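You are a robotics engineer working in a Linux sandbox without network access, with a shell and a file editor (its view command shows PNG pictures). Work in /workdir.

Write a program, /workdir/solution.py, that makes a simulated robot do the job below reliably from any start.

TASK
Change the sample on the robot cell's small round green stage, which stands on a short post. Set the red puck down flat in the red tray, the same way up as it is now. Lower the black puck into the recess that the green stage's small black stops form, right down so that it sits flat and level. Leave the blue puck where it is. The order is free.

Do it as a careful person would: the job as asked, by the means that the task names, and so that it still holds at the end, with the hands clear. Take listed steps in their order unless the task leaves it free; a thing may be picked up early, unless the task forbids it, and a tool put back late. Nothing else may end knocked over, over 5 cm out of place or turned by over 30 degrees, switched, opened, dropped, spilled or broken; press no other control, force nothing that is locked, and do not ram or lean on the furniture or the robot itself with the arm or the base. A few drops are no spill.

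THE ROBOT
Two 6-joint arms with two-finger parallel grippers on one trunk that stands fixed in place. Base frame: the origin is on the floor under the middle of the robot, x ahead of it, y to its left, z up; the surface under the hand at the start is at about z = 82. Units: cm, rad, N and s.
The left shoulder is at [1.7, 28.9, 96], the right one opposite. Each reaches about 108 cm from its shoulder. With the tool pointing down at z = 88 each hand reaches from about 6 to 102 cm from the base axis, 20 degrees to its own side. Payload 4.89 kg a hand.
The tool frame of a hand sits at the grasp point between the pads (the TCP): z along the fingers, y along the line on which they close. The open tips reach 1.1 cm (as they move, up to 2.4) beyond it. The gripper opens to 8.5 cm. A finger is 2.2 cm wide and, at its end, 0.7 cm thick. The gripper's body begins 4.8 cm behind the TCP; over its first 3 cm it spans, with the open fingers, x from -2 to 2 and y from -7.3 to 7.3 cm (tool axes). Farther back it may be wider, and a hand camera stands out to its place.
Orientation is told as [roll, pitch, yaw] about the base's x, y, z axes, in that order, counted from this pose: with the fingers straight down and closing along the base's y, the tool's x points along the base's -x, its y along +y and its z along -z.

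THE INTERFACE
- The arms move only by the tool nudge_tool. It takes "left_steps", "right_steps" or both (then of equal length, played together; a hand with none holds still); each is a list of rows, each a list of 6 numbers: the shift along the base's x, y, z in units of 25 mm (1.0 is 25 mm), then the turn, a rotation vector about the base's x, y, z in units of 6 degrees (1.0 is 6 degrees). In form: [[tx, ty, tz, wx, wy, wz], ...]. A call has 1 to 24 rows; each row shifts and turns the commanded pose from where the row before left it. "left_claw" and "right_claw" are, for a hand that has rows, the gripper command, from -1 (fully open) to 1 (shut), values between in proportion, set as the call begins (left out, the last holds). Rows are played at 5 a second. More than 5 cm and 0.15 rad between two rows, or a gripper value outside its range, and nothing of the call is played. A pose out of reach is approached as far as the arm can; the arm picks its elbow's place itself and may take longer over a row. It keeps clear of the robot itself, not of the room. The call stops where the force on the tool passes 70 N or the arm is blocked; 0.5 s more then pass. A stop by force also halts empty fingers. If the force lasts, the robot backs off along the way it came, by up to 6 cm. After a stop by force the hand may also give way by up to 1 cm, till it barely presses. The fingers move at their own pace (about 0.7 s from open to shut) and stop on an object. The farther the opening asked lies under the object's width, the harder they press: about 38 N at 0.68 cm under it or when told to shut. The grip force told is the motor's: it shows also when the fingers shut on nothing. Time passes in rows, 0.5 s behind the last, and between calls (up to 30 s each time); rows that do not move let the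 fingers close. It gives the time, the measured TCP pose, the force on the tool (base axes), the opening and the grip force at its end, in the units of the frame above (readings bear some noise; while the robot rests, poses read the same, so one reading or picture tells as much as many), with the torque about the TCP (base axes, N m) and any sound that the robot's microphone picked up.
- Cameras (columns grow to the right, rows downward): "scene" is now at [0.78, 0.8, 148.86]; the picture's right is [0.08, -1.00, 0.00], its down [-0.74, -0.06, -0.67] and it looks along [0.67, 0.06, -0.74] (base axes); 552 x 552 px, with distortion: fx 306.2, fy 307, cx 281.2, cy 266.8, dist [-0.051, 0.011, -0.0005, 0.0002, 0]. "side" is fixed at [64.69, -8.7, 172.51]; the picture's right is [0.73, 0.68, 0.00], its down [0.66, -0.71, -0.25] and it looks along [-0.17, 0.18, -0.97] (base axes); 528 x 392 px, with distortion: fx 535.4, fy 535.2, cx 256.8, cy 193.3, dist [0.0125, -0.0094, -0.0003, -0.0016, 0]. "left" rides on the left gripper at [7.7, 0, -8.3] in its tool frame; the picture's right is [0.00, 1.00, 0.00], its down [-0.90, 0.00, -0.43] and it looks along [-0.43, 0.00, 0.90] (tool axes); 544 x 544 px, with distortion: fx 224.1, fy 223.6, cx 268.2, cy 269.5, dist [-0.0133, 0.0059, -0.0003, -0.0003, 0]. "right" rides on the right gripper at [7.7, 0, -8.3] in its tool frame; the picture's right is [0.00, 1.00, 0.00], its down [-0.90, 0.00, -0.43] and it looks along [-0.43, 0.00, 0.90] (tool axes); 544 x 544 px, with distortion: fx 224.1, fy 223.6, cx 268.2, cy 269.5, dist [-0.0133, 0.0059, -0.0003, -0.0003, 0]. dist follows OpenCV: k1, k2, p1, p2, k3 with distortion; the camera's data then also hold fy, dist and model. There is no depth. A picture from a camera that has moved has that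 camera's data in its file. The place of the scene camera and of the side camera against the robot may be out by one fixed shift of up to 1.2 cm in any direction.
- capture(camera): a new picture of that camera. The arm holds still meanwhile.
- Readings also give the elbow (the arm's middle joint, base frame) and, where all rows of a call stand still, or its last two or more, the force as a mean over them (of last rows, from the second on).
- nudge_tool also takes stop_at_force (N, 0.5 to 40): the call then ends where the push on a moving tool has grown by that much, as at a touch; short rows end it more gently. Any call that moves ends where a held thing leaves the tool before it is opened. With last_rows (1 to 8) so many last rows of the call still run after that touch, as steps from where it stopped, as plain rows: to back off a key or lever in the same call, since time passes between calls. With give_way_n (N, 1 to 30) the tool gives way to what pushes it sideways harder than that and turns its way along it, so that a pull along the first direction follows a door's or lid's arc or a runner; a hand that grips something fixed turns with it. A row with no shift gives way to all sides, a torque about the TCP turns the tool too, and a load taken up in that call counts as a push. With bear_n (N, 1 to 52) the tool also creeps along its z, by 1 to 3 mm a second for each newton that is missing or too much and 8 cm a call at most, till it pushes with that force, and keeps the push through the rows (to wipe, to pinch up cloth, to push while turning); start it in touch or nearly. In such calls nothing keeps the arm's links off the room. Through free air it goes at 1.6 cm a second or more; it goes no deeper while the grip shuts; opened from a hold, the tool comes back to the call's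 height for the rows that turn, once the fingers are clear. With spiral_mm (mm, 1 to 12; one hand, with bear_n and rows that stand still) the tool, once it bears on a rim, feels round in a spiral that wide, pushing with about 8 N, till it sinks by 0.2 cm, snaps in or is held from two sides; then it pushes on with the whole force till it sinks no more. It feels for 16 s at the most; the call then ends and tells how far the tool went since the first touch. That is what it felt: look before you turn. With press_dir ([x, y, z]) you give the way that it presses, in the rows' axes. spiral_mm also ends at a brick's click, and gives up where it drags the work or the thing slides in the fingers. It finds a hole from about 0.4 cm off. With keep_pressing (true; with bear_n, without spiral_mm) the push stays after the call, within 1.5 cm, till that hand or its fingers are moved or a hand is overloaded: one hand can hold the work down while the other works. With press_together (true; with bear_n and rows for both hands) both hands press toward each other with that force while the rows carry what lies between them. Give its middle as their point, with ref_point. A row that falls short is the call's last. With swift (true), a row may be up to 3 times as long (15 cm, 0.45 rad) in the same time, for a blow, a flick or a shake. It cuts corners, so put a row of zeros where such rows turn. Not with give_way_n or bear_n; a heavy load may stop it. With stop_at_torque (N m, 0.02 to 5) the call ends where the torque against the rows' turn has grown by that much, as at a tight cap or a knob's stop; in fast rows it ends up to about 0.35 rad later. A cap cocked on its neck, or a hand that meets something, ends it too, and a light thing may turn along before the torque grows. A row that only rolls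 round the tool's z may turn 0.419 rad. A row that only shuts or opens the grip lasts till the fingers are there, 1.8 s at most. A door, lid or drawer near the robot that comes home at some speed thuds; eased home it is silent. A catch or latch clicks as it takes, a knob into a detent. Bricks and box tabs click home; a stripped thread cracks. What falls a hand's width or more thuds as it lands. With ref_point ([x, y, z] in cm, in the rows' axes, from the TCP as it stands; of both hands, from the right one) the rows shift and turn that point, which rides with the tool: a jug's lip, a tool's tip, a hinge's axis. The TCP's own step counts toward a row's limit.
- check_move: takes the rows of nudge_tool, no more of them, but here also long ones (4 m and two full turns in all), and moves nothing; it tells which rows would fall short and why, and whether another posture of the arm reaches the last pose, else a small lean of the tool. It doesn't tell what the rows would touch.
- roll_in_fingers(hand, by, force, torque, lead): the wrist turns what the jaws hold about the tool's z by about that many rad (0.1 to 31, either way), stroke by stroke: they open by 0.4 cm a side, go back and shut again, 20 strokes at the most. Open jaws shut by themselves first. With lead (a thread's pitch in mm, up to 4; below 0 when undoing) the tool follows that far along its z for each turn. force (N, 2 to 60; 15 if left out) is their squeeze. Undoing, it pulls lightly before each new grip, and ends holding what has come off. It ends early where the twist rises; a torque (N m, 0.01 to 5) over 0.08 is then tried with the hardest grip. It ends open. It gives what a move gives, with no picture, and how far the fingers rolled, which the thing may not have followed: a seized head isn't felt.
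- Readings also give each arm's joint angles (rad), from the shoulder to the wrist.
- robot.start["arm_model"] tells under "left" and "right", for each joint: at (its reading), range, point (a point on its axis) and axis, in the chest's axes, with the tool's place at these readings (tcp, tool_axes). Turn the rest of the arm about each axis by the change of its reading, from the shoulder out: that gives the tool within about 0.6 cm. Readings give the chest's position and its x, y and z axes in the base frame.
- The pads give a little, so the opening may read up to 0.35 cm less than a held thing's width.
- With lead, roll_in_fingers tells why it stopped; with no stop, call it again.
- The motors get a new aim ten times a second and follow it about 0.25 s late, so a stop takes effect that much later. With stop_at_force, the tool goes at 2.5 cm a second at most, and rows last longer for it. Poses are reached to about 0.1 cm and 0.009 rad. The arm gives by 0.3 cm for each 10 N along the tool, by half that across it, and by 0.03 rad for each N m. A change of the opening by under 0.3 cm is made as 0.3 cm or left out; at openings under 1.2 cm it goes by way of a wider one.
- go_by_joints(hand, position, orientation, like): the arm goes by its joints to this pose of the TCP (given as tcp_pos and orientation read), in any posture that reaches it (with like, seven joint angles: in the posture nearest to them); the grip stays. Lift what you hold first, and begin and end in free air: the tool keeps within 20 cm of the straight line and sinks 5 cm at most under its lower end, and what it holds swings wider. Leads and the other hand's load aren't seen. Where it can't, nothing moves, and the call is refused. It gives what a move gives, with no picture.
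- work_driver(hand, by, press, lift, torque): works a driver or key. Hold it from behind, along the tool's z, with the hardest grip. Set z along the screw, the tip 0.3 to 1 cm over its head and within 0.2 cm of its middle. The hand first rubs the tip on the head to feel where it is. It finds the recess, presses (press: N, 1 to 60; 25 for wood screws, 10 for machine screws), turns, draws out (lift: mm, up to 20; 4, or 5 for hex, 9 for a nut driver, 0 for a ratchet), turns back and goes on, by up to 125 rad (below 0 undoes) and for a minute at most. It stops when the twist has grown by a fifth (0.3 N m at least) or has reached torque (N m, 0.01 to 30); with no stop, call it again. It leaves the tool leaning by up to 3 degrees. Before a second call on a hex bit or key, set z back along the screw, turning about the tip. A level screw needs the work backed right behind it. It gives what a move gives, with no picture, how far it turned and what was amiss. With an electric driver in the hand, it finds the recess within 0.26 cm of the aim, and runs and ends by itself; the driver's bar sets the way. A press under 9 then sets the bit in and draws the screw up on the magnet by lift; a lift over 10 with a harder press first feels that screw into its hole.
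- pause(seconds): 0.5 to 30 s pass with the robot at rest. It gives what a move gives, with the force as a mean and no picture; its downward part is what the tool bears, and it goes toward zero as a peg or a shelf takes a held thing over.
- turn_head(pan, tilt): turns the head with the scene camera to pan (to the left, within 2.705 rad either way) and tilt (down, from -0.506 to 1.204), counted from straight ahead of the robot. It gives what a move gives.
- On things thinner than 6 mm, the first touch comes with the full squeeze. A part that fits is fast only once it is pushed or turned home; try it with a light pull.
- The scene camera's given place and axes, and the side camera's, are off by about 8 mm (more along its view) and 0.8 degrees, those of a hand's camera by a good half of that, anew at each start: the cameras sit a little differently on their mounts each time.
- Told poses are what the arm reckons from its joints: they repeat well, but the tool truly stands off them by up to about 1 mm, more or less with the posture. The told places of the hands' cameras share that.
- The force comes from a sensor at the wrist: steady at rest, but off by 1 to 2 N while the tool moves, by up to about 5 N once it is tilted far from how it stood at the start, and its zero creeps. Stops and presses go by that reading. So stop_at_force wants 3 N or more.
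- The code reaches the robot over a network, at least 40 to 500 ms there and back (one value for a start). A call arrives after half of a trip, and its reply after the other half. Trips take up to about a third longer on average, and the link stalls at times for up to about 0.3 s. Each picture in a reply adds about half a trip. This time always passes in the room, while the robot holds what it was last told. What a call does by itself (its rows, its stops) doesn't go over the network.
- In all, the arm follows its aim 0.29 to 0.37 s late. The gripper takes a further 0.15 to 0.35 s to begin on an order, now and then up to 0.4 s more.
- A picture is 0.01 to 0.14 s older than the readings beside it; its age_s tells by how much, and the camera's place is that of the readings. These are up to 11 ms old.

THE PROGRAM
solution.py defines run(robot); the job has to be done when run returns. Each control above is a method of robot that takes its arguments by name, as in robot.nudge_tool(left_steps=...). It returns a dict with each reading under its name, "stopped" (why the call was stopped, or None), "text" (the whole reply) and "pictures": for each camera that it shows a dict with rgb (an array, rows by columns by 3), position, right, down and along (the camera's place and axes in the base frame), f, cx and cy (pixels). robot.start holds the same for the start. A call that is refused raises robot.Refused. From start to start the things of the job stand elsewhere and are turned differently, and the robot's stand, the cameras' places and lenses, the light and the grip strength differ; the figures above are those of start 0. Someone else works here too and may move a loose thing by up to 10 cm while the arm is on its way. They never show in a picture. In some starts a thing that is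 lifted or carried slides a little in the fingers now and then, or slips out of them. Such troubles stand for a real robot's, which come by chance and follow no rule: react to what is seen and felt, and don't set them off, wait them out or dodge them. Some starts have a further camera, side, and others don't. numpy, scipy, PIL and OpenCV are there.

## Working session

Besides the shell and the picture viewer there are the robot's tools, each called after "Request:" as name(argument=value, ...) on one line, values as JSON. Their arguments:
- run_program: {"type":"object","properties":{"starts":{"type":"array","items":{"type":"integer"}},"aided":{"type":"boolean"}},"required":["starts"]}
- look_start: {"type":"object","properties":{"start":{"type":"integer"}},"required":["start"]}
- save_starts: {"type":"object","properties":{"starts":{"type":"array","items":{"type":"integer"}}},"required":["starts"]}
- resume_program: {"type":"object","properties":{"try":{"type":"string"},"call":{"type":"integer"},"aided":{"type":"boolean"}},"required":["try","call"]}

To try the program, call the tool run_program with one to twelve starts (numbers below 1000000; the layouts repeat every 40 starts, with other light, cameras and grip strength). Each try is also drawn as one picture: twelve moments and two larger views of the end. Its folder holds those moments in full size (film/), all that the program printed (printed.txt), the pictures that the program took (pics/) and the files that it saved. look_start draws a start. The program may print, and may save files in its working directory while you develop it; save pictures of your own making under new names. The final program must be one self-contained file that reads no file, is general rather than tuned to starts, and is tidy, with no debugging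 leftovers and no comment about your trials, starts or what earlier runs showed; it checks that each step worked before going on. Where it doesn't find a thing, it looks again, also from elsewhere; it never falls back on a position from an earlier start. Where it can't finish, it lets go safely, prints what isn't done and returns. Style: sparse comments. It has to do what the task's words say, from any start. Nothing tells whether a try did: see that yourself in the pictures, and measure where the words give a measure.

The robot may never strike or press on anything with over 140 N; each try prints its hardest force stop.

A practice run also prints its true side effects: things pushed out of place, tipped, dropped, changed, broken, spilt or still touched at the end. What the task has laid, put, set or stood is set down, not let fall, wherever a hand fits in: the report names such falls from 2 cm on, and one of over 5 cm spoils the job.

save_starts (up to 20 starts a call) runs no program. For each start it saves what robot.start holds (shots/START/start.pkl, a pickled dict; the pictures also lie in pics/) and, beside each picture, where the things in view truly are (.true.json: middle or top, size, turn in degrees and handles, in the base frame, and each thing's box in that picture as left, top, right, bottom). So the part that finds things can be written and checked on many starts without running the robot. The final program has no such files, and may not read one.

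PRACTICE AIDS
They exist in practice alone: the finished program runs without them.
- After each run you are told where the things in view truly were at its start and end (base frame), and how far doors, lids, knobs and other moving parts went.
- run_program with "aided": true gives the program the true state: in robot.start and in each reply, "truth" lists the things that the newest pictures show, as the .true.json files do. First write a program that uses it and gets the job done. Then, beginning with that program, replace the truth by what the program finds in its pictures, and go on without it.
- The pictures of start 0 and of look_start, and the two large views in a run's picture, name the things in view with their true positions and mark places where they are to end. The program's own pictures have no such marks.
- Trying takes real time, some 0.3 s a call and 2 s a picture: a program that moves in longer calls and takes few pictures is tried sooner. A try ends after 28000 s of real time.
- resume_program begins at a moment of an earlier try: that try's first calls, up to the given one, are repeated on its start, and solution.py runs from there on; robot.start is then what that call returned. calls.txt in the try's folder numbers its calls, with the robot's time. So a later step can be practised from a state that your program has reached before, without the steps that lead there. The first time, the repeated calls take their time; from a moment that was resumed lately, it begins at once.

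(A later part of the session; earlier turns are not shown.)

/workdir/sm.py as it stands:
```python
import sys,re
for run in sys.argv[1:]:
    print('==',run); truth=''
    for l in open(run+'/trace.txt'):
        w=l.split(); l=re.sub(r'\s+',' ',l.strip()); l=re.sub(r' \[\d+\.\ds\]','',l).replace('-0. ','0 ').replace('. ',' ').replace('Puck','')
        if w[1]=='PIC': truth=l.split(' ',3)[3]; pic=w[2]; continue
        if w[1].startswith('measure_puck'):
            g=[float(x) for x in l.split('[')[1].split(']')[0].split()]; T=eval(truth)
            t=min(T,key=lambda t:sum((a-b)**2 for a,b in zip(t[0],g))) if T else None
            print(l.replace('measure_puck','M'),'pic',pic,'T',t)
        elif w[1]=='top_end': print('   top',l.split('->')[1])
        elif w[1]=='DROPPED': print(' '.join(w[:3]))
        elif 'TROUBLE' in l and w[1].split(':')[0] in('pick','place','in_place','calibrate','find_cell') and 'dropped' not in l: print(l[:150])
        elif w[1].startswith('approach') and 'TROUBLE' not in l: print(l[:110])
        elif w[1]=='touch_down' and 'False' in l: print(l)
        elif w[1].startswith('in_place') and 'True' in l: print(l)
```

```bash
cd /workdir && rm -rf runs/011*/pics; python sm.py runs/011_start4 | awk '$1<1000' | sed 's/the left hand did not arrive: stopped in//' | cut -c1-140| head -60; grep -n "70 N\|blocked" runs/011_start4/trace.txt | cut -c1-250
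```

```text
35.5 approach:red -> ([73.66 2.96 93.14 -2.27 0 ], ([0 0 1.89],[0 0 -1.]))
49.6 place TROUBLE  row 17 (left hand): the held thing left the tool
76.2 M:red -> (([61.27 -8.7 83.25],[0 0 1.]), 0.63) pic 9 T ([61.2, -8.7, 83.2], 180)
87.8 approach:red -> ([62.07 -8.72 85.39 -3.14 0.52], ([0.42 0 2.23],[ 0.5 0 0.87]))
143.6 M:red -> (([87.25 20.77 84 ],[0.29 0.96 0 ]), 0.57) pic 16 T ([87.2, 20.7, 84.0], 90)
158.4 approach:red -> ([87.21 20.77 86.84 -0.27 0 ], ([0 0 2.84],[0 1 0.]))
175.1 place TROUBLE  row 7 (left hand): the held thing left the tool
199.5 M:red -> (([ 67.55 -14.76 84.72],[ 0.94 0.1 -0.33]), 0.16) pic 21 T ([84.6, -12.5, 83.2], 0)
219.8 M:red -> (([69.98 -9.03 85.92],[0.82 0.07 0.57]), 0.13) pic 25 T ([84.6, -12.5, 83.2], 0)
243.5 M:red -> (([69.4 -6.91 84.4 ],[ 0.08 -1 0 ]), 0.08) pic 29 T ([85.4, -4.6, 83.2], 0)
276.8 M:red -> (([93.7 15.67 83.25],[0 0 1.]), 0.68) pic 34 T ([93.7, 15.7, 83.2], 180)
291.1 approach:red -> ([92.82 15.39 85.32 0.35 0.7 ], ([0.59 0 2.21],[ 0.64 0 0.77]))
309.9 place TROUBLE  row 5 (left hand): the held thing left the tool
334.3 M:red -> (([66.09 13.9 83.25],[0 0 1.]), 0.80) pic 39 T ([66.0, 13.9, 83.2], 0)
340.3 approach:red -> ([66.32 13.74 85.29 -0.52 -0.17], ([-0.1 0 2.06],[ 0.17 0 -0.98]))
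358.3 DROPPED red
393.6 M:red -> (([61.47 -1.86 83.25],[0 0 1.]), 0.71) pic 44 T ([61.4, -1.8, 83.2], 0)
400.2 approach:red -> ([61.42 -1.86 85.14 1.92 0 ], ([0 0 1.89],[0 0 -1.]))
418.1 place TROUBLE  row 13 (left hand): the held thing left the tool
443.7 M:red -> (([ 71.37 -17.67 84.23],[-0.1 0.85 -0.52]), 0.11) pic 49 T ([69.9, -16.9, 83.6], 0)
467.6 M:red -> (([ 69.92 -16.83 83.65],[0 0 1.]), 0.69) pic 53 T ([69.9, -16.9, 83.6], 0)
478.9 approach:red -> ([ 69.97 -16.87 86.84 -1.4 0 ], ([0 0 3.19],[0 0 -1.]))
488.7 pick:red TROUBLE  row 10 (left hand): the held thing left the tool
514.2 M:red -> (([ 70.95 -16.98 83.65],[0 0 1.]), 0.62) pic 58 T ([70.9, -17.0, 83.6], 0)
525.5 approach:red -> ([ 70.93 -17.01 86.84 -2.27 0 ], ([0 0 3.19],[0 0 -1.]))
534.0 pick:red TROUBLE  row 7 (left hand): the held thing left the tool
559.9 M:red -> (([ 71.41 -16.11 83.65],[0 0 1.]), 0.68) pic 63 T ([71.4, -16.1, 83.6], 0)
571.3 approach:red -> ([ 71.41 -16.16 86.84 -2.79 0 ], ([0 0 3.19],[0 0 -1.]))
577.5 pick:red TROUBLE the fingers missed the red puck
606.3 M:red -> (([ 71.42 -16.19 83.65],[0 0 1.]), 0.70) pic 68 T ([71.4, -16.2, 83.6], 0)
617.3 approach:red -> ([ 71.44 -16.17 86.84 -0.7 0 ], ([0 0 3.19],[0 0 -1.]))
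626.4 pick:red TROUBLE  row 10 (left hand): the held thing left the tool
654.0 M:red -> (([ 71.19 -16.88 83.65],[0 0 1.]), 0.66) pic 73 T ([71.1, -16.9, 83.6], 0)
665.3 approach:red -> ([ 71.19 -16.88 86.84 -0.17 0 ], ([0 0 3.19],[0 0 -1.]))
673.8 pick:red TROUBLE  row 6 (left hand): the held thing left the tool
698.8 M:red -> (([ 71.18 -17.04 83.65],[0 0 1.]), 0.65) pic 78 T ([71.2, -17.0, 83.6], 0)
712.4 approach:red -> ([ 71.21 -16.98 86.84 0.35 0 ], ([0 0 3.19],[0 0 -1.]))
718.9 pick:red TROUBLE the fingers missed the red puck
744.0 M:red -> (([ 71.02 -16.43 83.65],[0 0 1.]), 0.68) pic 83 T ([71.0, -16.5, 83.6], 0)
759.8 approach:red -> ([ 70.99 -16.46 86.84 0.87 0 ], ([0 0 3.19],[0 0 -1.]))
768.0 pick:red TROUBLE  row 5 (left hand): the held thing left the tool
790.1 M:red -> (([ 70.92 -16.61 83.65],[0 0 1.]), 0.70) pic 88 T ([70.9, -16.6, 83.6], 0)
806.6 approach:red -> ([ 70.89 -16.61 86.84 -3.32 0 ], ([0 0 3.19],[0 0 -1.]))
848.0 M:red -> (([ 68.87 -12.75 83.65],[0 0 1.]), 0.65) pic 95 T ([68.8, -12.8, 83.6], 0)
848.0 in_place:red -> True
855.1 approach:black -> ([85.22 -4.61 85.29 0.35 0.17], ([0.1 0 2.06],[-0.17 0 -0.98]))
876.5 DROPPED black
899.6 M:black -> (([ 90.88 -18.42 84 ],[1 0.1 0 ]), 0.47) pic 100 T ([90.9, -18.4, 84.0], 90)
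899.6 pick:black TROUBLE no hand can get at the black puck
931.2 M:black -> (([97.28 -2.92 87.07],[ 1 -0.01 0 ]), 0.10) pic 104 T ([84.5, -12.6, 83.2], 0)
958.0 M:black -> (([ 80.63 -22.41 84.54],[ 0.1 -0.75 0.65]), 0.23) pic 108 T ([84.5, -12.6, 83.2], 0)
981.2 M:black -> (([ 90.89 -18.38 84 ],[1 0.07 0 ]), 0.54) pic 112 T ([90.9, -18.4, 84.0], 90)
981.2 pick:black TROUBLE no hand can get at the black puck
360: 577.5   . nudge l [71.4, -16.19, 87.25] [0.002, -0.002, -2.796] 2.75 0.2 [-0.6, -0.8, 2.9] ['stops so far: 1, the hardest at 70 N', 'stopped in row 1 (left hand): the force on the tool passed its limit at 70 N (the readings are from after the st
362: 579.7   . pause l [71.4, -16.18, 87.25] [0.002, -0.002, -2.796] 2.75 0.1 [-1.0, -0.6, 2.5] ['stops so far: 1, the hardest at 70 N']
363: 581.6   . nudge l [71.39, -16.14, 87.13] [0.002, -0.002, -2.796] 5.56 0.1 [-0.3, -0.1, 0.9] ['stops so far: 1, the hardest at 70 N']
364: 584.8   . nudge l [71.39, -16.16, 91.86] [0.002, -0.002, -2.796] 5.56 0.0 [-0.4, 0.4, 0.6] ['stops so far: 1, the hardest at 70 N']
367: 587.1     . nudge l [72.68, -6.19, 98.79] [0.0, 0.255, -2.195] 5.56 0.1 [-0.8, -0.6, 1.4] ['stops so far: 1, the hardest at 70 N']
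370: 591.5     . nudge l [68.42, -16.15, 90.09] [0.002, -0.211, -2.29] 5.56 0.0 [0.0, 0.5, 0.5] ['stops so far: 1, the hardest at 70 N']
372: 596.3     . nudge l [70.55, -15.42, 92.15] [-0.005, -0.33, -0.785] 5.56 0.0 [-0.2, -0.2, 0.4] ['stops so far: 1, the hardest at 70 N']
373: 600.3     . nudge l [72.6, -14.73, 94.25] [0.002, -0.449, 0.712] 5.56 0.0 [-0.9, -0.4, 0.6] ['stops so far: 1, the hardest at 70 N']
374: 601.8     . nudge l [72.66, -14.71, 91.84] [-0.005, -0.445, 0.714] 5.56 0.1 [-1.1, -0.5, 0.9] ['stops so far: 1, the hardest at 70 N']
376: 606.3     . nudge l [74.15, -16.04, 91.48] [0.007, -0.403, -0.703] 5.56 0.1 [-0.1, -0.4, 0.8] ['stops so far: 1, the hardest at 70 N']
383: 617.3    . nudge l [71.41, -16.29, 91.83] [-0.004, -0.002, -0.689] 5.56 0.1 [-0.7, 0.5, 0.8] ['stops so far: 1, the hardest at 70 N']
390: 621.9   . nudge l [71.49, -16.11, 86.83] [0.004, 0.005, -0.707] 5.56 0.0 [-1.0, -0.1, 0.4] ['stops so far: 1, the hardest at 70 N']
391: 623.6   . nudge l [71.48, -16.12, 86.84] [0.004, 0.005, -0.707] 3.96 19.5 [-1.0, -0.1, 0.8] ['stops so far: 1, the hardest at 70 N']
392: 626.4   . nudge l [71.44, -16.1, 91.8] [0.004, 0.005, -0.707] 2.75 0.1 [-0.4, 0.5, 0.6] ['stops so far: 1, the hardest at 70 N', 'stopped in row 10 (left hand): the held thing left the tool; the commanded pose is now the measured one']
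394: 628.4   . pause l [71.44, -16.1, 91.81] [0.004, 0.005, -0.707] 2.75 0.0 [-0.3, 0.4, 0.7] ['stops so far: 1, the hardest at 70 N']
395: 630.2   . nudge l [71.44, -16.1, 91.81] [0.004, 0.005, -0.707] 5.56 0.0 [-0.3, 0.5, 0.6] ['stops so far: 1, the hardest at 70 N']
398: 632.9     . nudge l [69.23, -10.96, 94.6] [0.004, 0.0, -1.402] 5.56 0.0 [-1.1, -0.1, 0.9] ['stops so far: 1, the hardest at 70 N']
399: 635.1     . nudge l [73.13, -9.12, 98.83] [-0.002, 0.209, -1.893] 5.56 0.1 [-1.0, -0.5, 1.2] ['stops so far: 1, the hardest at 70 N']
402: 639.3     . nudge l [69.68, -17.5, 89.61] [0.0, -0.134, -2.562] 5.56 0.0 [-0.2, 0.5, 0.3] ['stops so far: 1, the hardest at 70 N']
404: 643.9     . nudge l [70.93, -15.83, 90.46] [-0.004, -0.237, -1.021] 5.56 0.1 [-0.4, -0.3, -0.1] ['stops so far: 1, the hardest at 70 N']
405: 647.8     . nudge l [72.24, -14.2, 91.3] [-0.005, -0.338, 0.518] 5.56 0.1 [-0.4, -0.3, 0.4] ['stops so far: 1, the hardest at 70 N']
407: 651.5     . nudge l [72.67, -17.5, 94.1] [0.005, -0.342, -0.469] 5.56 0.1 [-0.1, -0.1, 0.4] ['stops so far: 1, the hardest at 70 N']
408: 654.0     . nudge l [70.24, -18.06, 90.07] [0.004, -0.342, -1.166] 5.56 0.0 [0.3, 0.3, 0.2] ['stops so far: 1, the hardest at 70 N']
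415: 665.3    . nudge l [71.27, -16.86, 91.96] [-0.007, -0.003, -0.178] 5.56 0.0 [-0.8, -0.2, 0.3] ['stops so far: 1, the hardest at 70 N']
421: 670.0   . nudge l [71.17, -16.88, 86.85] [0.001, 0.0, -0.171] 5.56 0.0 [-0.4, 0.2, 0.9] ['stops so far: 1, the hardest at 70 N']
422: 671.7   . nudge l [71.14, -16.88, 86.93] [0.0, 0.0, -0.171] 4.0 20.4 [-0.3, 0.5, 1.5] ['stops so far: 1, the hardest at 70 N']
423: 673.8   . nudge l [71.13, -16.85, 89.43] [0.0, -0.002, -0.171] 2.75 0.1 [-0.8, 0.4, 0.2] ['stops so far: 1, the hardest at 70 N', 'stopped in row 6 (left hand): the held thing left the tool; the commanded pose is now the measured one']
425: 675.8   . pause l [71.13, -16.85, 89.46] [0.0, 0.0, -0.171] 2.75 0.0 [-0.8, 0.6, 0.1] ['stops so far: 1, the hardest at 70 N']
426: 677.5   . nudge l [71.13, -16.85, 89.45] [0.001, 0.0, -0.171] 5.56 0.1 [-0.9, 0.6, 0.1] ['stops so far: 1, the hardest at 70 N']
429: 680.9     . nudge l [73.36, -6.27, 99.41] [0.001, 0.159, -1.314] 5.56 0.1 [-0.9, 0.5, 1.1] ['stops so far: 1, the hardest at 70 N']
432: 685.4     . nudge l [67.41, -18.97, 92.22] [-0.004, -0.251, -1.979] 5.56 0.0 [-0.3, 0.3, 0.1] ['stops so far: 1, the hardest at 70 N']
434: 690.0     . nudge l [69.13, -15.82, 91.81] [0.005, -0.201, -0.484] 5.56 0.1 [-0.9, -0.4, 0.2] ['stops so far: 1, the hardest at 70 N']
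435: 694.0     . nudge l [70.78, -12.8, 91.3] [0.004, -0.148, 1.012] 5.56 0.0 [-0.9, -0.2, 0.5] ['stops so far: 1, the hardest at 70 N']
437: 698.8     . nudge l [71.63, -17.13, 93.85] [0.004, -0.407, -0.441] 5.56 0.0 [-0.3, 0.4, -0.3] ['stops so far: 1, the hardest at 70 N']
444: 710.2    . nudge l [71.87, -16.1, 90.85] [0.0, -0.119, -0.176] 5.56 0.0 [-0.5, -0.2, 0.5] ['stops so far: 1, the hardest at 70 N']
445: 712.4    . nudge l [71.18, -17.08, 91.84] [-0.005, 0.004, 0.347] 5.56 0.1 [-0.3, 0.3, 0.3] ['stops so far: 1, the hardest at 70 N']
452: 717.0   . nudge l [71.19, -16.91, 86.89] [0.004, 0.002, 0.345] 5.56 0.1 [-0.8, 0.3, 1.1] ['stops so far: 1, the hardest at 70 N']
453: 718.9   . nudge l [71.18, -16.9, 87.23] [0.005, 0.0, 0.354] 2.81 1.3 [-1.7, 0.7, 7.4] ['stops so far: 1, the hardest at 70 N']
455: 720.9   . pause l [71.18, -16.9, 87.23] [0.005, 0.0, 0.354] 2.81 0.3 [-1.7, 0.8, 7.7] ['stops so far: 1, the hardest at 70 N']
456: 723.2   . nudge l [71.17, -16.88, 87.23] [0.005, 0.002, 0.354] 5.56 0.1 [-0.3, 0.0, 0.7] ['stops so far: 1, the hardest at 70 N']
457: 726.3   . nudge l [71.21, -16.98, 91.42] [-0.005, -0.006, 0.354] 5.56 0.0 [-0.9, -0.1, 0.5] ['stops so far: 1, the hardest at 70 N']
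460: 729.2     . nudge l [76.46, -2.72, 99.85] [-0.002, 0.018, -0.091] 5.56 0.0 [-0.6, 0.3, 0.1] ['stops so far: 1, the hardest at 70 N']
463: 733.8     . nudge l [73.44, -15.41, 91.15] [0.003, -0.291, 0.366] 5.56 0.0 [-0.9, 0.3, 1.0] ['stops so far: 1, the hardest at 70 N']
465: 739.9     . nudge l [71.96, -19.85, 92.65] [0.005, -0.499, -1.887] 5.56 0.1 [-0.1, 0.5, 0.6] ['stops so far: 1, the hardest at 70 N']
467: 744.0     . nudge l [71.77, -16.41, 89.55] [-0.001, -0.262, -0.773] 5.56 0.0 [-0.8, 0.0, 0.6] ['stops so far: 1, the hardest at 70 N']
474: 758.4    . nudge l [70.94, -16.44, 94.29] [-0.001, 0.0, 0.869] 5.56 0.0 [-0.1, 0.4, 0.1] ['stops so far: 1, the hardest at 70 N']
475: 759.8    . nudge l [70.97, -16.4, 91.95] [-0.003, -0.004, 0.869] 5.56 0.1 [-0.2, 0.4, 0.7] ['stops so far: 1, the hardest at 70 N']
481: 764.4   . nudge l [71.04, -16.42, 86.81] [0.003, 0.003, 0.878] 5.56 0.1 [-1.1, 0.0, 0.9] ['stops so far: 1, the hardest at 70 N']
482: 766.2   . nudge l [71.03, -16.42, 86.82] [0.003, 0.003, 0.878] 3.93 19.4 [-1.1, 0.1, 1.0] ['stops so far: 1, the hardest at 70 N']
483: 768.0   . nudge l [71.02, -16.42, 88.63] [0.003, 0.003, 0.878] 2.75 0.1 [-0.7, 0.7, 0.4] ['stops so far: 1, the hardest at 70 N', 'stopped in row 5 (left hand): the held thing left the tool; the commanded pose is now the measured one']
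485: 770.0   . pause l [71.02, -16.42, 88.64] [0.003, 0.003, 0.878] 2.75 0.1 [-0.6, 0.6, 0.8] ['stops so far: 1, the hardest at 70 N']
486: 771.9   . nudge l [71.02, -16.42, 88.64] [0.003, 0.003, 0.878] 5.56 0.1 [-0.6, 0.4, 0.8] ['stops so far: 1, the hardest at 70 N']
489: 775.5     . nudge l [77.37, -4.17, 100.13] [-0.002, 0.031, -0.419] 5.56 0.1 [-0.9, 0.0, 1.0] ['stops so far: 1, the hardest at 70 N']
492: 780.1     . nudge l [72.77, -15.85, 90.43] [0.001, -0.225, 0.223] 5.56 0.1 [-0.8, 0.0, 0.8] ['stops so far: 1, the hardest at 70 N']
494: 785.8     . nudge l [72.96, -18.06, 89.67] [0.0, -0.195, -1.832] 5.56 0.1 [-0.7, 0.9, 0.3] ['stops so far: 1, the hardest at 70 N']
496: 790.1     . nudge l [73.13, -15.19, 90.39] [-0.005, -0.375, -0.698] 5.56 0.0 [-0.3, -0.7, -0.1] ['stops so far: 1, the hardest at 70 N']
503: 803.0    . nudge l [71.98, -15.99, 91.14] [0.003, -0.181, -2.067] 5.56 0.2 [-0.5, 0.7, 0.4] ['stops so far: 1, the hardest at 70 N']
504: 806.6    . nudge l [70.91, -16.7, 91.88] [0.002, -0.003, 2.964] 5.56 0.0 [-0.4, 0.6, 0.8] ['stops so far: 1, the hardest at 70 N']
511: 811.3   . nudge l [70.9, -16.53, 86.77] [-0.002, 0.003, 2.965] 5.56 0.1 [-0.6, 0.3, 1.2] ['stops so far: 1, the hardest at 70 N']
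512: 813.2   . nudge l [70.91, -16.53, 86.79] [-0.002, 0.003, 2.965] 4.0 19.8 [-0.7, 0.1, 1.5] ['stops so far: 1, the hardest at 70 N']
513: 816.5   . nudge l [70.92, -16.59, 91.85] [-0.002, 0.003, 2.965] 4.0 19.9 [-0.2, 1.0, 0.2] ['stops so far: 1, the hardest at 70 N']
516: 818.4    . nudge l [68.91, -12.68, 91.87] [0.009, 0.0, -3.14] 4.0 19.1 [-1.0, 0.5, 0.6] ['stops so far: 1, the hardest at 70 N']
521: 822.6    . nudge l [68.7, -12.81, 88.03] [-0.005, 0.038, -3.14] 4.0 19.5 [-1.3, 0.8, 0.2] ['stops so far: 1, the hardest at 70 N']
524: 825.2    . nudge l [68.74, -12.79, 87.59] [0.002, 0.04, -3.14] 4.0 20.3 [-1.3, 0.9, 0.0] ['stops so far: 1, the hardest at 70 N']
525: 827.7    . nudge l [68.74, -12.77, 86.81] [0.002, 0.038, -3.14] 4.0 19.7 [-1.0, 0.9, 1.1] ['stops so far: 1, the hardest at 70 N', "stopped in row 8 (left hand): the force on the tool changed by as much as was asked; the commanded pose now lies 
529: 830.4   . nudge l [68.75, -12.77, 86.83] [0.002, 0.038, -3.14] 5.56 0.0 [-0.9, 0.7, 1.0] ['stops so far: 1, the hardest at 70 N']
530: 833.7   . nudge l [68.7, -12.76, 91.92] [0.002, 0.038, -3.14] 5.56 0.1 [-0.7, 0.7, 0.0] ['stops so far: 1, the hardest at 70 N']
532: 836.3   . nudge l [68.44, -16.52, 90.1] [-0.004, -0.15, -2.447] 5.56 0.1 [-0.8, 0.5, 0.5] ['stops so far: 1, the hardest at 70 N']
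534: 839.7   . nudge l [68.93, -13.9, 93.05] [0.002, -0.264, -1.62] 5.56 0.1 [-0.5, 0.8, -0.1] ['stops so far: 1, the hardest at 70 N']
535: 843.5   . nudge l [70.21, -15.37, 90.47] [-0.004, -0.23, -0.223] 5.56 0.1 [-1.1, 0.6, 1.2] ['stops so far: 1, the hardest at 70 N']
537: 848.0   . nudge l [70.3, -12.48, 89.93] [0.002, -0.213, 1.169] 5.56 0.0 [-1.0, -0.1, 0.7] ['stops so far: 1, the hardest at 70 N']
549: 855.1    . nudge l [85.23, -4.67, 90.34] [0.002, -0.176, 0.342] 5.56 0.0 [-1.3, 0.1, 0.4] ['stops so far: 1, the hardest at 70 N']
555: 859.7   . nudge l [85.29, -4.61, 85.23] [0.003, -0.176, 0.354] 5.56 0.1 [-1.0, 0.1, 0.8] ['stops so far: 1, the hardest at 70 N']
556: 861.4   . nudge l [85.29, -4.61, 85.26] [0.004, -0.176, 0.353] 3.96 19.8 [-1.0, 0.3, 1.1] ['stops so far: 1, the hardest at 70 N']
557: 864.8   . nudge l [85.31, -4.6, 90.36] [-0.005, -0.174, 0.354] 3.88 19.1 [-1.2, 0.2, 0.0] ['stops so far: 1, the hardest at 70 N']
560: 868.8   . nudge l [71.52, -4.86, 96.92] [-0.002, 0.138, -1.016] 3.88 19.4 [-0.4, 0.1, 0.2] ['stops so far: 1, the hardest at 70 N']
< truncated lines 130-537 >
...813] 5.53 0.1 [0.8, 0.3, -1.6] ['stops so far: 1, the hardest at 70 N']
1749:3072.1     . nudge l [89.31, -15.98, 93.53] [-0.005, -0.595, -0.574] 5.53 0.1 [0.8, -0.1, -1.1] ['stops so far: 1, the hardest at 70 N']
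1751:3075.5     . nudge l [85.38, -13.84, 96.97] [-0.004, -0.557, -1.318] 5.53 0.0 [1.1, 0.4, -0.8] ['stops so far: 1, the hardest at 70 N']
1760:3086.9   . pause l [85.38, -13.85, 96.95] [-0.005, -0.557, -1.316] 5.53 0.1 [1.1, 0.4, -0.8] ['stops so far: 1, the hardest at 70 N']
1763:3089.6     . nudge l [71.84, -8.02, 98.98] [0.004, 0.223, -1.588] 5.53 0.0 [0.4, 0.4, -0.5] ['stops so far: 1, the hardest at 70 N']
1766:3099.3     . nudge l [78.32, -7.35, 99.02] [-0.002, -0.414, -0.553] 5.53 0.1 [0.4, 0.3, -0.5] ['stops so far: 1, the hardest at 70 N']
1767:3101.9     . nudge l [94.05, -3.96, 99.74] [-0.002, -0.574, -0.503] 5.53 0.0 [0.6, 0.0, -0.7] ['stops so far: 1, the hardest at 70 N']
1769:3104.4     . nudge l [95.29, -2.02, 100.73] [0.0, -0.595, -0.723] 5.53 0.2 [1.1, 0.3, -0.9] ['stops so far: 1, the hardest at 70 N']
1771:3108.0     . nudge l [89.92, -3.54, 98.99] [0.002, -0.501, 0.113] 5.53 0.0 [0.5, 0.0, -0.6] ['stops so far: 1, the hardest at 70 N']
1775:3115.2     . nudge l [77.18, -4.23, 95.86] [0.004, 0.128, 0.27] 5.53 0.0 [0.5, 0.4, -0.2] ['stops so far: 1, the hardest at 70 N']
1778:3122.3     . nudge l [78.56, -0.91, 101.1] [-0.003, -0.213, 0.147] 5.53 0.1 [0.9, 0.8, -1.0] ['stops so far: 1, the hardest at 70 N']
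1779:3125.4     . nudge l [81.58, 16.81, 92.13] [0.0, -0.293, -0.497] 5.53 0.1 [0.6, -0.1, -0.6] ['stops so far: 1, the hardest at 70 N']
1781:3131.3     . nudge l [80.56, 21.57, 91.74] [0.0, -0.237, 1.63] 5.53 0.1 [0.1, 0.6, 0.0] ['stops so far: 1, the hardest at 70 N']
1783:3136.6     . nudge l [79.91, 18.07, 91.56] [0.003, -0.201, -0.2] 5.53 0.0 [0.9, 1.0, -0.2] ['stops so far: 1, the hardest at 70 N']
1784:3141.1     . nudge l [79.19, 14.47, 91.4] [0.0, -0.169, -2.023] 5.53 0.1 [0.8, 1.0, -0.8] ['stops so far: 1, the hardest at 70 N']
1788:3150.8     . nudge l [66.99, 2.64, 99.11] [-0.001, 0.14, -0.066] 5.53 0.1 [0.2, 0.8, -0.5] ['stops so far: 1, the hardest at 70 N']
1789:3154.2     . nudge l [68.62, -5.53, 95.68] [0.005, 0.473, 1.012] 5.53 0.1 [0.9, 1.0, -1.2] ['stops so far: 1, the hardest at 70 N']
1790:3156.8     . nudge l [83.9, -5.29, 94.61] [-0.005, 0.342, 1.531] 5.53 0.0 [1.0, 1.1, -0.6] ['stops so far: 1, the hardest at 70 N']
1793:3164.6     . nudge l [67.64, -8.59, 92.52] [-0.002, -0.33, 0.581] 5.53 0.1 [0.7, 0.8, 0.1] ['stops so far: 1, the hardest at 70 N']
1795:3169.7     . nudge l [66.36, -12.17, 91.98] [0.0, -0.174, -1.148] 5.53 0.0 [0.6, 0.6, -0.8] ['stops so far: 1, the hardest at 70 N']
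1797:3172.2     . nudge l [66.31, -12.15, 94.48] [0.002, -0.174, -1.147] 5.53 0.0 [0.7, 0.4, -0.9] ['stops so far: 1, the hardest at 70 N']
1798:3176.1     . nudge l [64.64, -7.27, 97.88] [-0.002, -0.515, -2.541] 5.53 0.0 [1.0, 1.1, -0.2] ['stops so far: 1, the hardest at 70 N']
1802:3185.6     . nudge l [90.05, -11.62, 97.16] [0.0, -0.508, -0.632] 5.53 0.0 [1.1, 0.0, -0.4] ['stops so far: 1, the hardest at 70 N']
1805:3192.5     . nudge l [88.65, -13.42, 99.27] [0.002, -0.547, -0.243] 5.53 0.1 [0.9, 0.8, -0.9] ['stops so far: 1, the hardest at 70 N']
1807:3195.9     . nudge l [87.58, -17.62, 91.1] [-0.001, -0.557, -1.002] 5.53 0.2 [1.0, 0.4, -0.8] ['stops so far: 1, the hardest at 70 N']
1809:3197.9     . nudge l [87.74, -18.1, 90.22] [0.0, -0.592, -0.941] 5.53 0.1 [1.3, 0.2, -0.8] ['stops so far: 1, the hardest at 70 N']
1818:3209.0   . pause l [87.74, -18.1, 90.24] [0.0, -0.593, -0.942] 5.53 0.1 [1.4, 0.0, -0.8] ['stops so far: 1, the hardest at 70 N']
1821:3211.7     . nudge l [78.7, -10.02, 98.55] [0.0, -0.319, -1.646] 5.53 0.2 [1.6, 0.6, -0.9] ['stops so far: 1, the hardest at 70 N']
1822:3214.2     . nudge l [75.01, -6.12, 98.76] [0.002, 0.242, -2.04] 5.53 0.1 [0.5, 0.0, -0.3] ['stops so far: 1, the hardest at 70 N']
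1825:3223.6     . nudge l [77.27, -6.71, 102.21] [-0.004, -0.251, -1.164] 5.53 0.1 [1.2, 0.4, -0.3] ['stops so far: 1, the hardest at 70 N']
1826:3226.0     . nudge l [87.28, -13.89, 99.06] [0.002, -0.483, -0.733] 5.53 0.1 [1.3, 0.3, -0.7] ['stops so far: 1, the hardest at 70 N']
1828:3228.5     . nudge l [88.49, -14.21, 94.31] [0.007, -0.555, -1.014] 5.53 0.1 [1.3, 0.5, -1.1] ['stops so far: 1, the hardest at 70 N']
1830:3231.8     . nudge l [85.61, -15.12, 95.42] [-0.005, -0.511, -0.285] 5.53 0.0 [1.0, 0.2, -0.7] ['stops so far: 1, the hardest at 70 N']
1839:3242.9   . pause l [85.59, -15.13, 95.45] [-0.007, -0.513, -0.287] 5.53 0.1 [0.7, 0.0, -0.5] ['stops so far: 1, the hardest at 70 N']
1842:3245.7     . nudge l [76.69, -1.76, 100.66] [0.002, -0.106, 0.046] 5.53 0.0 [0.4, 1.1, -0.8] ['stops so far: 1, the hardest at 70 N']
1845:3256.2     . nudge l [97.32, -1.97, 97.46] [0.003, -0.578, -0.506] 5.53 0.1 [0.6, -0.1, -0.6] ['stops so far: 1, the hardest at 70 N']
1847:3259.2     . nudge l [94.42, -1.63, 93.92] [0.002, -0.602, 0.063] 5.53 0.0 [0.5, 0.3, -0.5] ['stops so far: 1, the hardest at 70 N']
1849:3263.1     . nudge l [94.59, 2.26, 97.28] [-0.009, -0.541, -0.864] 5.53 0.2 [1.3, 0.9, -0.8] ['stops so far: 1, the hardest at 70 N']
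1853:3270.7     . nudge l [78.51, -9.7, 92.29] [0.005, -0.263, -1.613] 5.53 0.0 [1.1, 0.9, -0.4] ['stops so far: 1, the hardest at 70 N']
1854:3272.9     . nudge l [71.64, -12.57, 95.58] [0.003, -0.007, -2.054] 5.53 0.0 [0.6, 0.7, -0.2] ['stops so far: 1, the hardest at 70 N']
1857:3280.8     . nudge l [88.82, -14.95, 97.15] [-0.001, -0.567, -0.887] 5.53 0.0 [1.2, 0.9, -1.0] ['stops so far: 1, the hardest at 70 N']
1859:3285.0     . nudge l [81.06, -15.92, 100.71] [-0.002, -0.532, 0.232] 5.53 0.0 [0.7, 0.4, -0.7] ['stops so far: 1, the hardest at 70 N']
1861:3288.2     . nudge l [84.17, -15.85, 97.13] [-0.003, -0.599, -0.316] 5.53 0.1 [0.5, 0.2, -0.3] ['stops so far: 1, the hardest at 70 N']
1862:3290.8     . nudge l [87.05, -17.36, 91.21] [0.005, -0.574, -1.017] 5.53 0.1 [0.9, 0.5, -0.9] ['stops so far: 1, the hardest at 70 N']
1871:3301.8   . pause l [87.06, -17.35, 91.21] [0.003, -0.574, -1.016] 5.53 0.0 [1.0, 0.7, -1.0] ['stops so far: 1, the hardest at 70 N']
1874:3304.4     . nudge l [78.73, -11.82, 96.44] [0.003, -0.428, -1.66] 5.53 0.1 [1.1, 0.4, -1.2] ['stops so far: 1, the hardest at 70 N']
1875:3306.6     . nudge l [75.17, -6.92, 99.89] [-0.002, 0.105, -1.745] 5.53 0.1 [0.5, 0.5, -0.1] ['stops so far: 1, the hardest at 70 N']
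1878:3316.9     . nudge l [46.56, -10.39, 100.1] [0.002, -0.133, -2.36] 5.53 0.0 [1.1, 0.7, -0.1] ['stops so far: 1, the hardest at 70 N']
1879:3319.2     . nudge l [46.73, -10.38, 91.18] [0.0, -0.134, -2.36] 5.53 0.0 [1.2, 1.0, -0.1] ['stops so far: 1, the hardest at 70 N']
1881:3324.1     . nudge l [43.5, -8.08, 98.24] [-0.003, -0.284, -0.853] 5.53 0.1 [1.0, 0.5, -1.0] ['stops so far: 1, the hardest at 70 N']
1882:3327.0     . nudge l [42.83, -5.58, 95.88] [0.003, -0.145, 0.122] 5.53 0.0 [0.3, 0.6, -1.0] ['stops so far: 1, the hardest at 70 N']
1883:3329.4     . nudge l [44.87, -3.75, 94.26] [-0.002, -0.12, 0.871] 5.53 0.1 [0.5, 0.5, -0.6] ['stops so far: 1, the hardest at 70 N']
1885:3333.8     . nudge l [43.28, -10.06, 98.94] [0.003, -0.391, -0.412] 5.53 0.1 [0.5, 0.5, -1.0] ['stops so far: 1, the hardest at 70 N']
1886:3335.9     . nudge l [46.88, -8.84, 93.93] [-0.005, -0.428, -0.845] 5.53 0.1 [1.3, 0.4, -1.2] ['stops so far: 1, the hardest at 70 N']
1890:3342.4     . nudge l [46.82, -8.85, 98.88] [0.0, -0.419, -0.846] 5.53 0.0 [0.9, 0.5, -1.1] ['stops so far: 1, the hardest at 70 N']
1891:3346.1     . nudge l [63.11, -10.36, 100.73] [0.004, -0.126, 0.527] 5.53 0.0 [0.7, 0.6, -0.4] ['stops so far: 1, the hardest at 70 N']
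1892:3348.6     . nudge l [75.64, -5.15, 94.97] [-0.003, 0.223, 0.297] 5.53 0.1 [0.7, 0.6, -0.1] ['stops so far: 1, the hardest at 70 N']
1895:3355.7     . nudge l [79.05, -1.67, 95.84] [0.002, -0.145, 0.359] 5.53 0.1 [0.6, 0.9, -0.9] ['stops so far: 1, the hardest at 70 N']
1896:3358.0     . nudge l [81.67, 10.51, 98.71] [0.002, -0.293, -0.089] 5.53 0.0 [0.9, 0.3, -0.1] ['stops so far: 1, the hardest at 70 N']
1897:3360.1     . nudge l [78.81, 16.11, 91.75] [-0.007, -0.244, 0.059] 5.53 0.0 [0.8, 0.1, -0.8] ['stops so far: 1, the hardest at 70 N']
1899:3365.8     . nudge l [73.87, 15.36, 93.68] [0.003, -0.435, -1.934] 5.53 0.1 [1.4, 1.0, -0.3] ['stops so far: 1, the hardest at 70 N']
1901:3371.0     . nudge l [75.39, 19.08, 93.07] [-0.002, -0.374, -0.101] 5.53 0.0 [0.7, 0.3, -0.4] ['stops so far: 1, the hardest at 70 N']
1902:3375.5     . nudge l [76.94, 22.79, 92.63] [0.002, -0.311, 1.724] 5.53 0.1 [0.5, 0.3, 0.0] ['stops so far: 1, the hardest at 70 N']
1906:3383.7     . nudge l [71.13, 1.77, 98.17] [0.002, 0.225, 2.361] 5.53 0.0 [1.4, 0.3, -1.2] ['stops so far: 1, the hardest at 70 N']
1907:3386.9     . nudge l [80.74, -4.99, 94.29] [0.002, 0.312, 1.354] 5.53 0.0 [1.3, 1.3, -0.4] ['stops so far: 1, the hardest at 70 N']
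1910:3394.0     . nudge l [71.64, -11.99, 100.62] [-0.006, -0.286, 0.921] 5.53 0.1 [0.7, 0.2, -0.2] ['stops so far: 1, the hardest at 70 N']
1911:3397.8     . nudge l [88.18, -15.93, 99.67] [-0.002, -0.561, -0.466] 5.53 0.1 [0.6, 0.6, -0.8] ['stops so far: 1, the hardest at 70 N']
1913:3400.6     . nudge l [90.06, -13.76, 92.37] [0.009, -0.558, -0.883] 5.53 0.0 [1.1, 0.4, -1.0] ['stops so far: 1, the hardest at 70 N']
1915:3403.2     . nudge l [90.1, -15.23, 95.84] [-0.009, -0.579, -0.56] 5.53 0.1 [1.1, 0.2, -0.7] ['stops so far: 1, the hardest at 70 N']
1924:3414.2   . pause l [90.1, -15.23, 95.83] [-0.007, -0.579, -0.562] 5.53 0.0 [0.9, 0.2, -0.7] ['stops so far: 1, the hardest at 70 N']
1927:3417.2     . nudge l [77.78, -3.54, 101.45] [0.003, -0.18, -0.127] 5.53 0.2 [0.7, 0.8, -1.0] ['stops so far: 1, the hardest at 70 N']
1930:3429.1     . nudge l [72.01, -11.69, 95.46] [0.0, 0.0, -1.913] 5.53 0.1 [0.3, 0.7, -0.8] ['stops so far: 1, the hardest at 70 N']
1933:3437.2     . nudge l [87.42, -15.72, 95.07] [-0.005, -0.601, -0.673] 5.53 0.0 [0.8, 0.4, -1.4] ['stops so far: 1, the hardest at 70 N']
1935:3440.0     . nudge l [87.09, -15.44, 94.86] [0.005, -0.526, -1.065] 5.53 0.1 [1.8, 0.2, -1.7] ['stops so far: 1, the hardest at 70 N']
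1937:3442.5     . nudge l [86.73, -17.91, 93.93] [-0.007, -0.546, -1.014] 5.53 0.1 [0.9, 1.0, -2.0] ['stops so far: 1, the hardest at 70 N']
1946:3454.0   . pause l [86.73, -17.92, 93.93] [-0.007, -0.546, -1.014] 5.53 0.1 [0.7, 0.7, -1.8] ['stops so far: 1, the hardest at 70 N']
1949:3459.2     . nudge l [76.73, -2.7, 102.14] [0.0, -0.56, 1.152] 5.53 0.1 [0.6, -0.1, -0.7] ['stops so far: 1, the hardest at 70 N']
1952:3471.9     . nudge l [90.97, -7.49, 104.46] [0.007, -0.572, -0.174] 5.53 0.0 [0.5, 0.3, -1.0] ['stops so far: 1, the hardest at 70 N']
1954:3475.0     . nudge l [93.72, -5.22, 101.34] [0.0, -0.573, -0.794] 5.53 0.0 [0.7, 0.5, -1.0] ['stops so far: 1, the hardest at 70 N']
1956:3479.0     . nudge l [86.66, -6.72, 100.79] [-0.007, -0.544, 0.392] 5.53 0.1 [0.3, 0.1, -1.1] ['stops so far: 1, the hardest at 70 N']
1960:3488.5     . nudge l [71.68, -14.14, 97.19] [0.003, -0.14, -1.553] 5.53 0.1 [0.2, 0.8, -1.2] ['stops so far: 1, the hardest at 70 N']
1963:3495.6     . nudge l [85.76, -15.87, 96.95] [0.0, -0.52, -1.114] 5.53 0.1 [1.0, 0.2, -1.2] ['stops so far: 1, the hardest at 70 N']
1965:3499.5     . nudge l [82.96, -13.84, 99.37] [-0.004, -0.489, -0.046] 5.53 0.0 [0.6, 0.1, -0.7] ['stops so far: 1, the hardest at 70 N']
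1967:3502.8     . nudge l [89.43, -14.84, 91.92] [0.007, -0.524, -0.648] 5.53 0.0 [1.1, 0.8, -0.8] ['stops so far: 1, the hardest at 70 N']
1976:3514.6   . pause l [89.44, -14.86, 91.89] [0.007, -0.524, -0.648] 5.53 0.1 [1.0, 0.7, -1.1] ['stops so far: 1, the hardest at 70 N']
1979:3517.5     . nudge l [76.74, -2.98, 100.44] [-0.002, -0.007, -0.403] 5.53 0.1 [0.2, 0.7, -0.5] ['stops so far: 1, the hardest at 70 N']
1982:3527.5     . nudge l [85.35, 9.81, 99.69] [-0.005, -0.553, 0.471] 5.53 0.2 [0.3, -0.4, -0.7] ['stops so far: 1, the hardest at 70 N']
1983:3529.7     . nudge l [96.99, 12.75, 94.52] [0.009, -0.544, 0.662] 5.53 0.2 [0.2, 0.1, -0.9] ['stops so far: 1, the hardest at 70 N']
1985:3532.2     . nudge l [96.01, 16.04, 94.94] [-0.002, -0.386, 0.387] 5.53 0.1 [0.7, 0.0, -1.3] ['stops so far: 1, the hardest at 70 N']
1987:3535.5     . nudge l [87.0, 10.86, 92.46] [-0.002, -0.304, -0.091] 5.53 0.0 [0.8, 0.4, -1.4] ['stops so far: 1, the hardest at 70 N']
1988:3541.1     . nudge l [87.7, 9.02, 90.25] [0.005, 0.232, -2.346] 5.53 0.0 [0.1, 0.3, -1.0] ['stops so far: 1, the hardest at 70 N']
1989:3542.9     . nudge l [89.81, 11.0, 93.66] [-0.005, 0.35, -2.115] 5.53 0.1 [0.4, 0.5, -0.6] ['stops so far: 1, the hardest at 70 N']
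1993:3551.0     . nudge l [75.91, -7.69, 97.09] [0.0, 0.021, -1.683] 5.53 0.1 [0.8, 0.6, -0.9] ['stops so far: 1, the hardest at 70 N']
1994:3553.2     . nudge l [69.9, -10.9, 95.72] [-0.004, -0.04, -2.182] 5.53 0.1 [0.9, 0.3, -1.1] ['stops so far: 1, the hardest at 70 N']
1997:3560.8     . nudge l [60.39, -17.93, 101.54] [0.0, -0.412, -1.379] 5.53 0.1 [1.3, 0.6, -1.5] ['stops so far: 1, the hardest at 70 N']
1998:3563.1     . nudge l [53.83, -27.26, 98.66] [0.002, -0.433, -1.283] 5.53 0.1 [1.1, 0.4, -1.3] ['stops so far: 1, the hardest at 70 N']
2000:3566.8     . nudge l [61.56, -24.11, 98.75] [0.002, -0.52, -2.178] 5.53 0.1 [0.7, 0.4, -1.2] ['stops so far: 1, the hardest at 70 N']
2002:3571.4     . nudge l [60.22, -18.56, 101.74] [0.002, -0.101, -0.899] 5.53 0.1 [0.2, 0.3, -1.1] ['stops so far: 1, the hardest at 70 N']
2003:3575.8     . nudge l [65.16, -19.32, 96.28] [0.0, 0.379, 0.761] 5.53 0.1 [1.0, 0.8, -0.7] ['stops so far: 1, the hardest at 70 N']
2007:3584.0     . nudge l [81.9, -6.43, 94.5] [-0.005, 0.331, 1.262] 5.53 0.0 [0.5, 0.9, -0.8] ['stops so far: 1, the hardest at 70 N']
2010:3591.3     . nudge l [74.46, -7.38, 92.93] [0.002, 0.267, 0.606] 5.53 0.0 [0.5, 0.5, -0.9] ['stops so far: 1, the hardest at 70 N']
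2011:3594.2     . nudge l [82.18, -10.23, 101.77] [-0.004, -0.461, 0.333] 5.53 0.1 [-0.2, -0.2, -0.6] ['stops so far: 1, the hardest at 70 N']
2012:3596.2     . nudge l [86.91, -12.81, 105.13] [0.004, -0.572, -0.205] 5.53 0.1 [0.5, 0.2, -1.9] ['stops so far: 1, the hardest at 70 N']
2014:3599.7     . nudge l [86.84, -15.41, 95.52] [0.002, -0.585, -1.063] 5.53 0.0 [0.9, 0.4, -1.9] ['stops so far: 1, the hardest at 70 N']
2016:3602.7     . nudge l [89.34, -15.97, 91.58] [-0.005, -0.557, -0.591] 5.53 0.1 [0.3, 0.1, -1.0] ['stops so far: 1, the hardest at 70 N']
2025:3614.4   . pause l [89.33, -15.99, 91.55] [-0.003, -0.557, -0.594] 5.53 0.0 [0.5, 0.3, -1.2] ['stops so far: 1, the hardest at 70 N']
2027:3619.5  . nudge l [60.72, 11.05, 108.67] [0.004, -0.279, -0.302] 5.53 0.1 [0.4, 0.6, -1.1] ['stops so far: 1, the hardest at 70 N']
2028:3624.7  . nudge l [32.11, 38.04, 125.91] [0.0, 0.0, -0.002] 5.53 0.0 [0.7, 0.5, -1.0] ['stops so far: 1, the hardest at 70 N']
```

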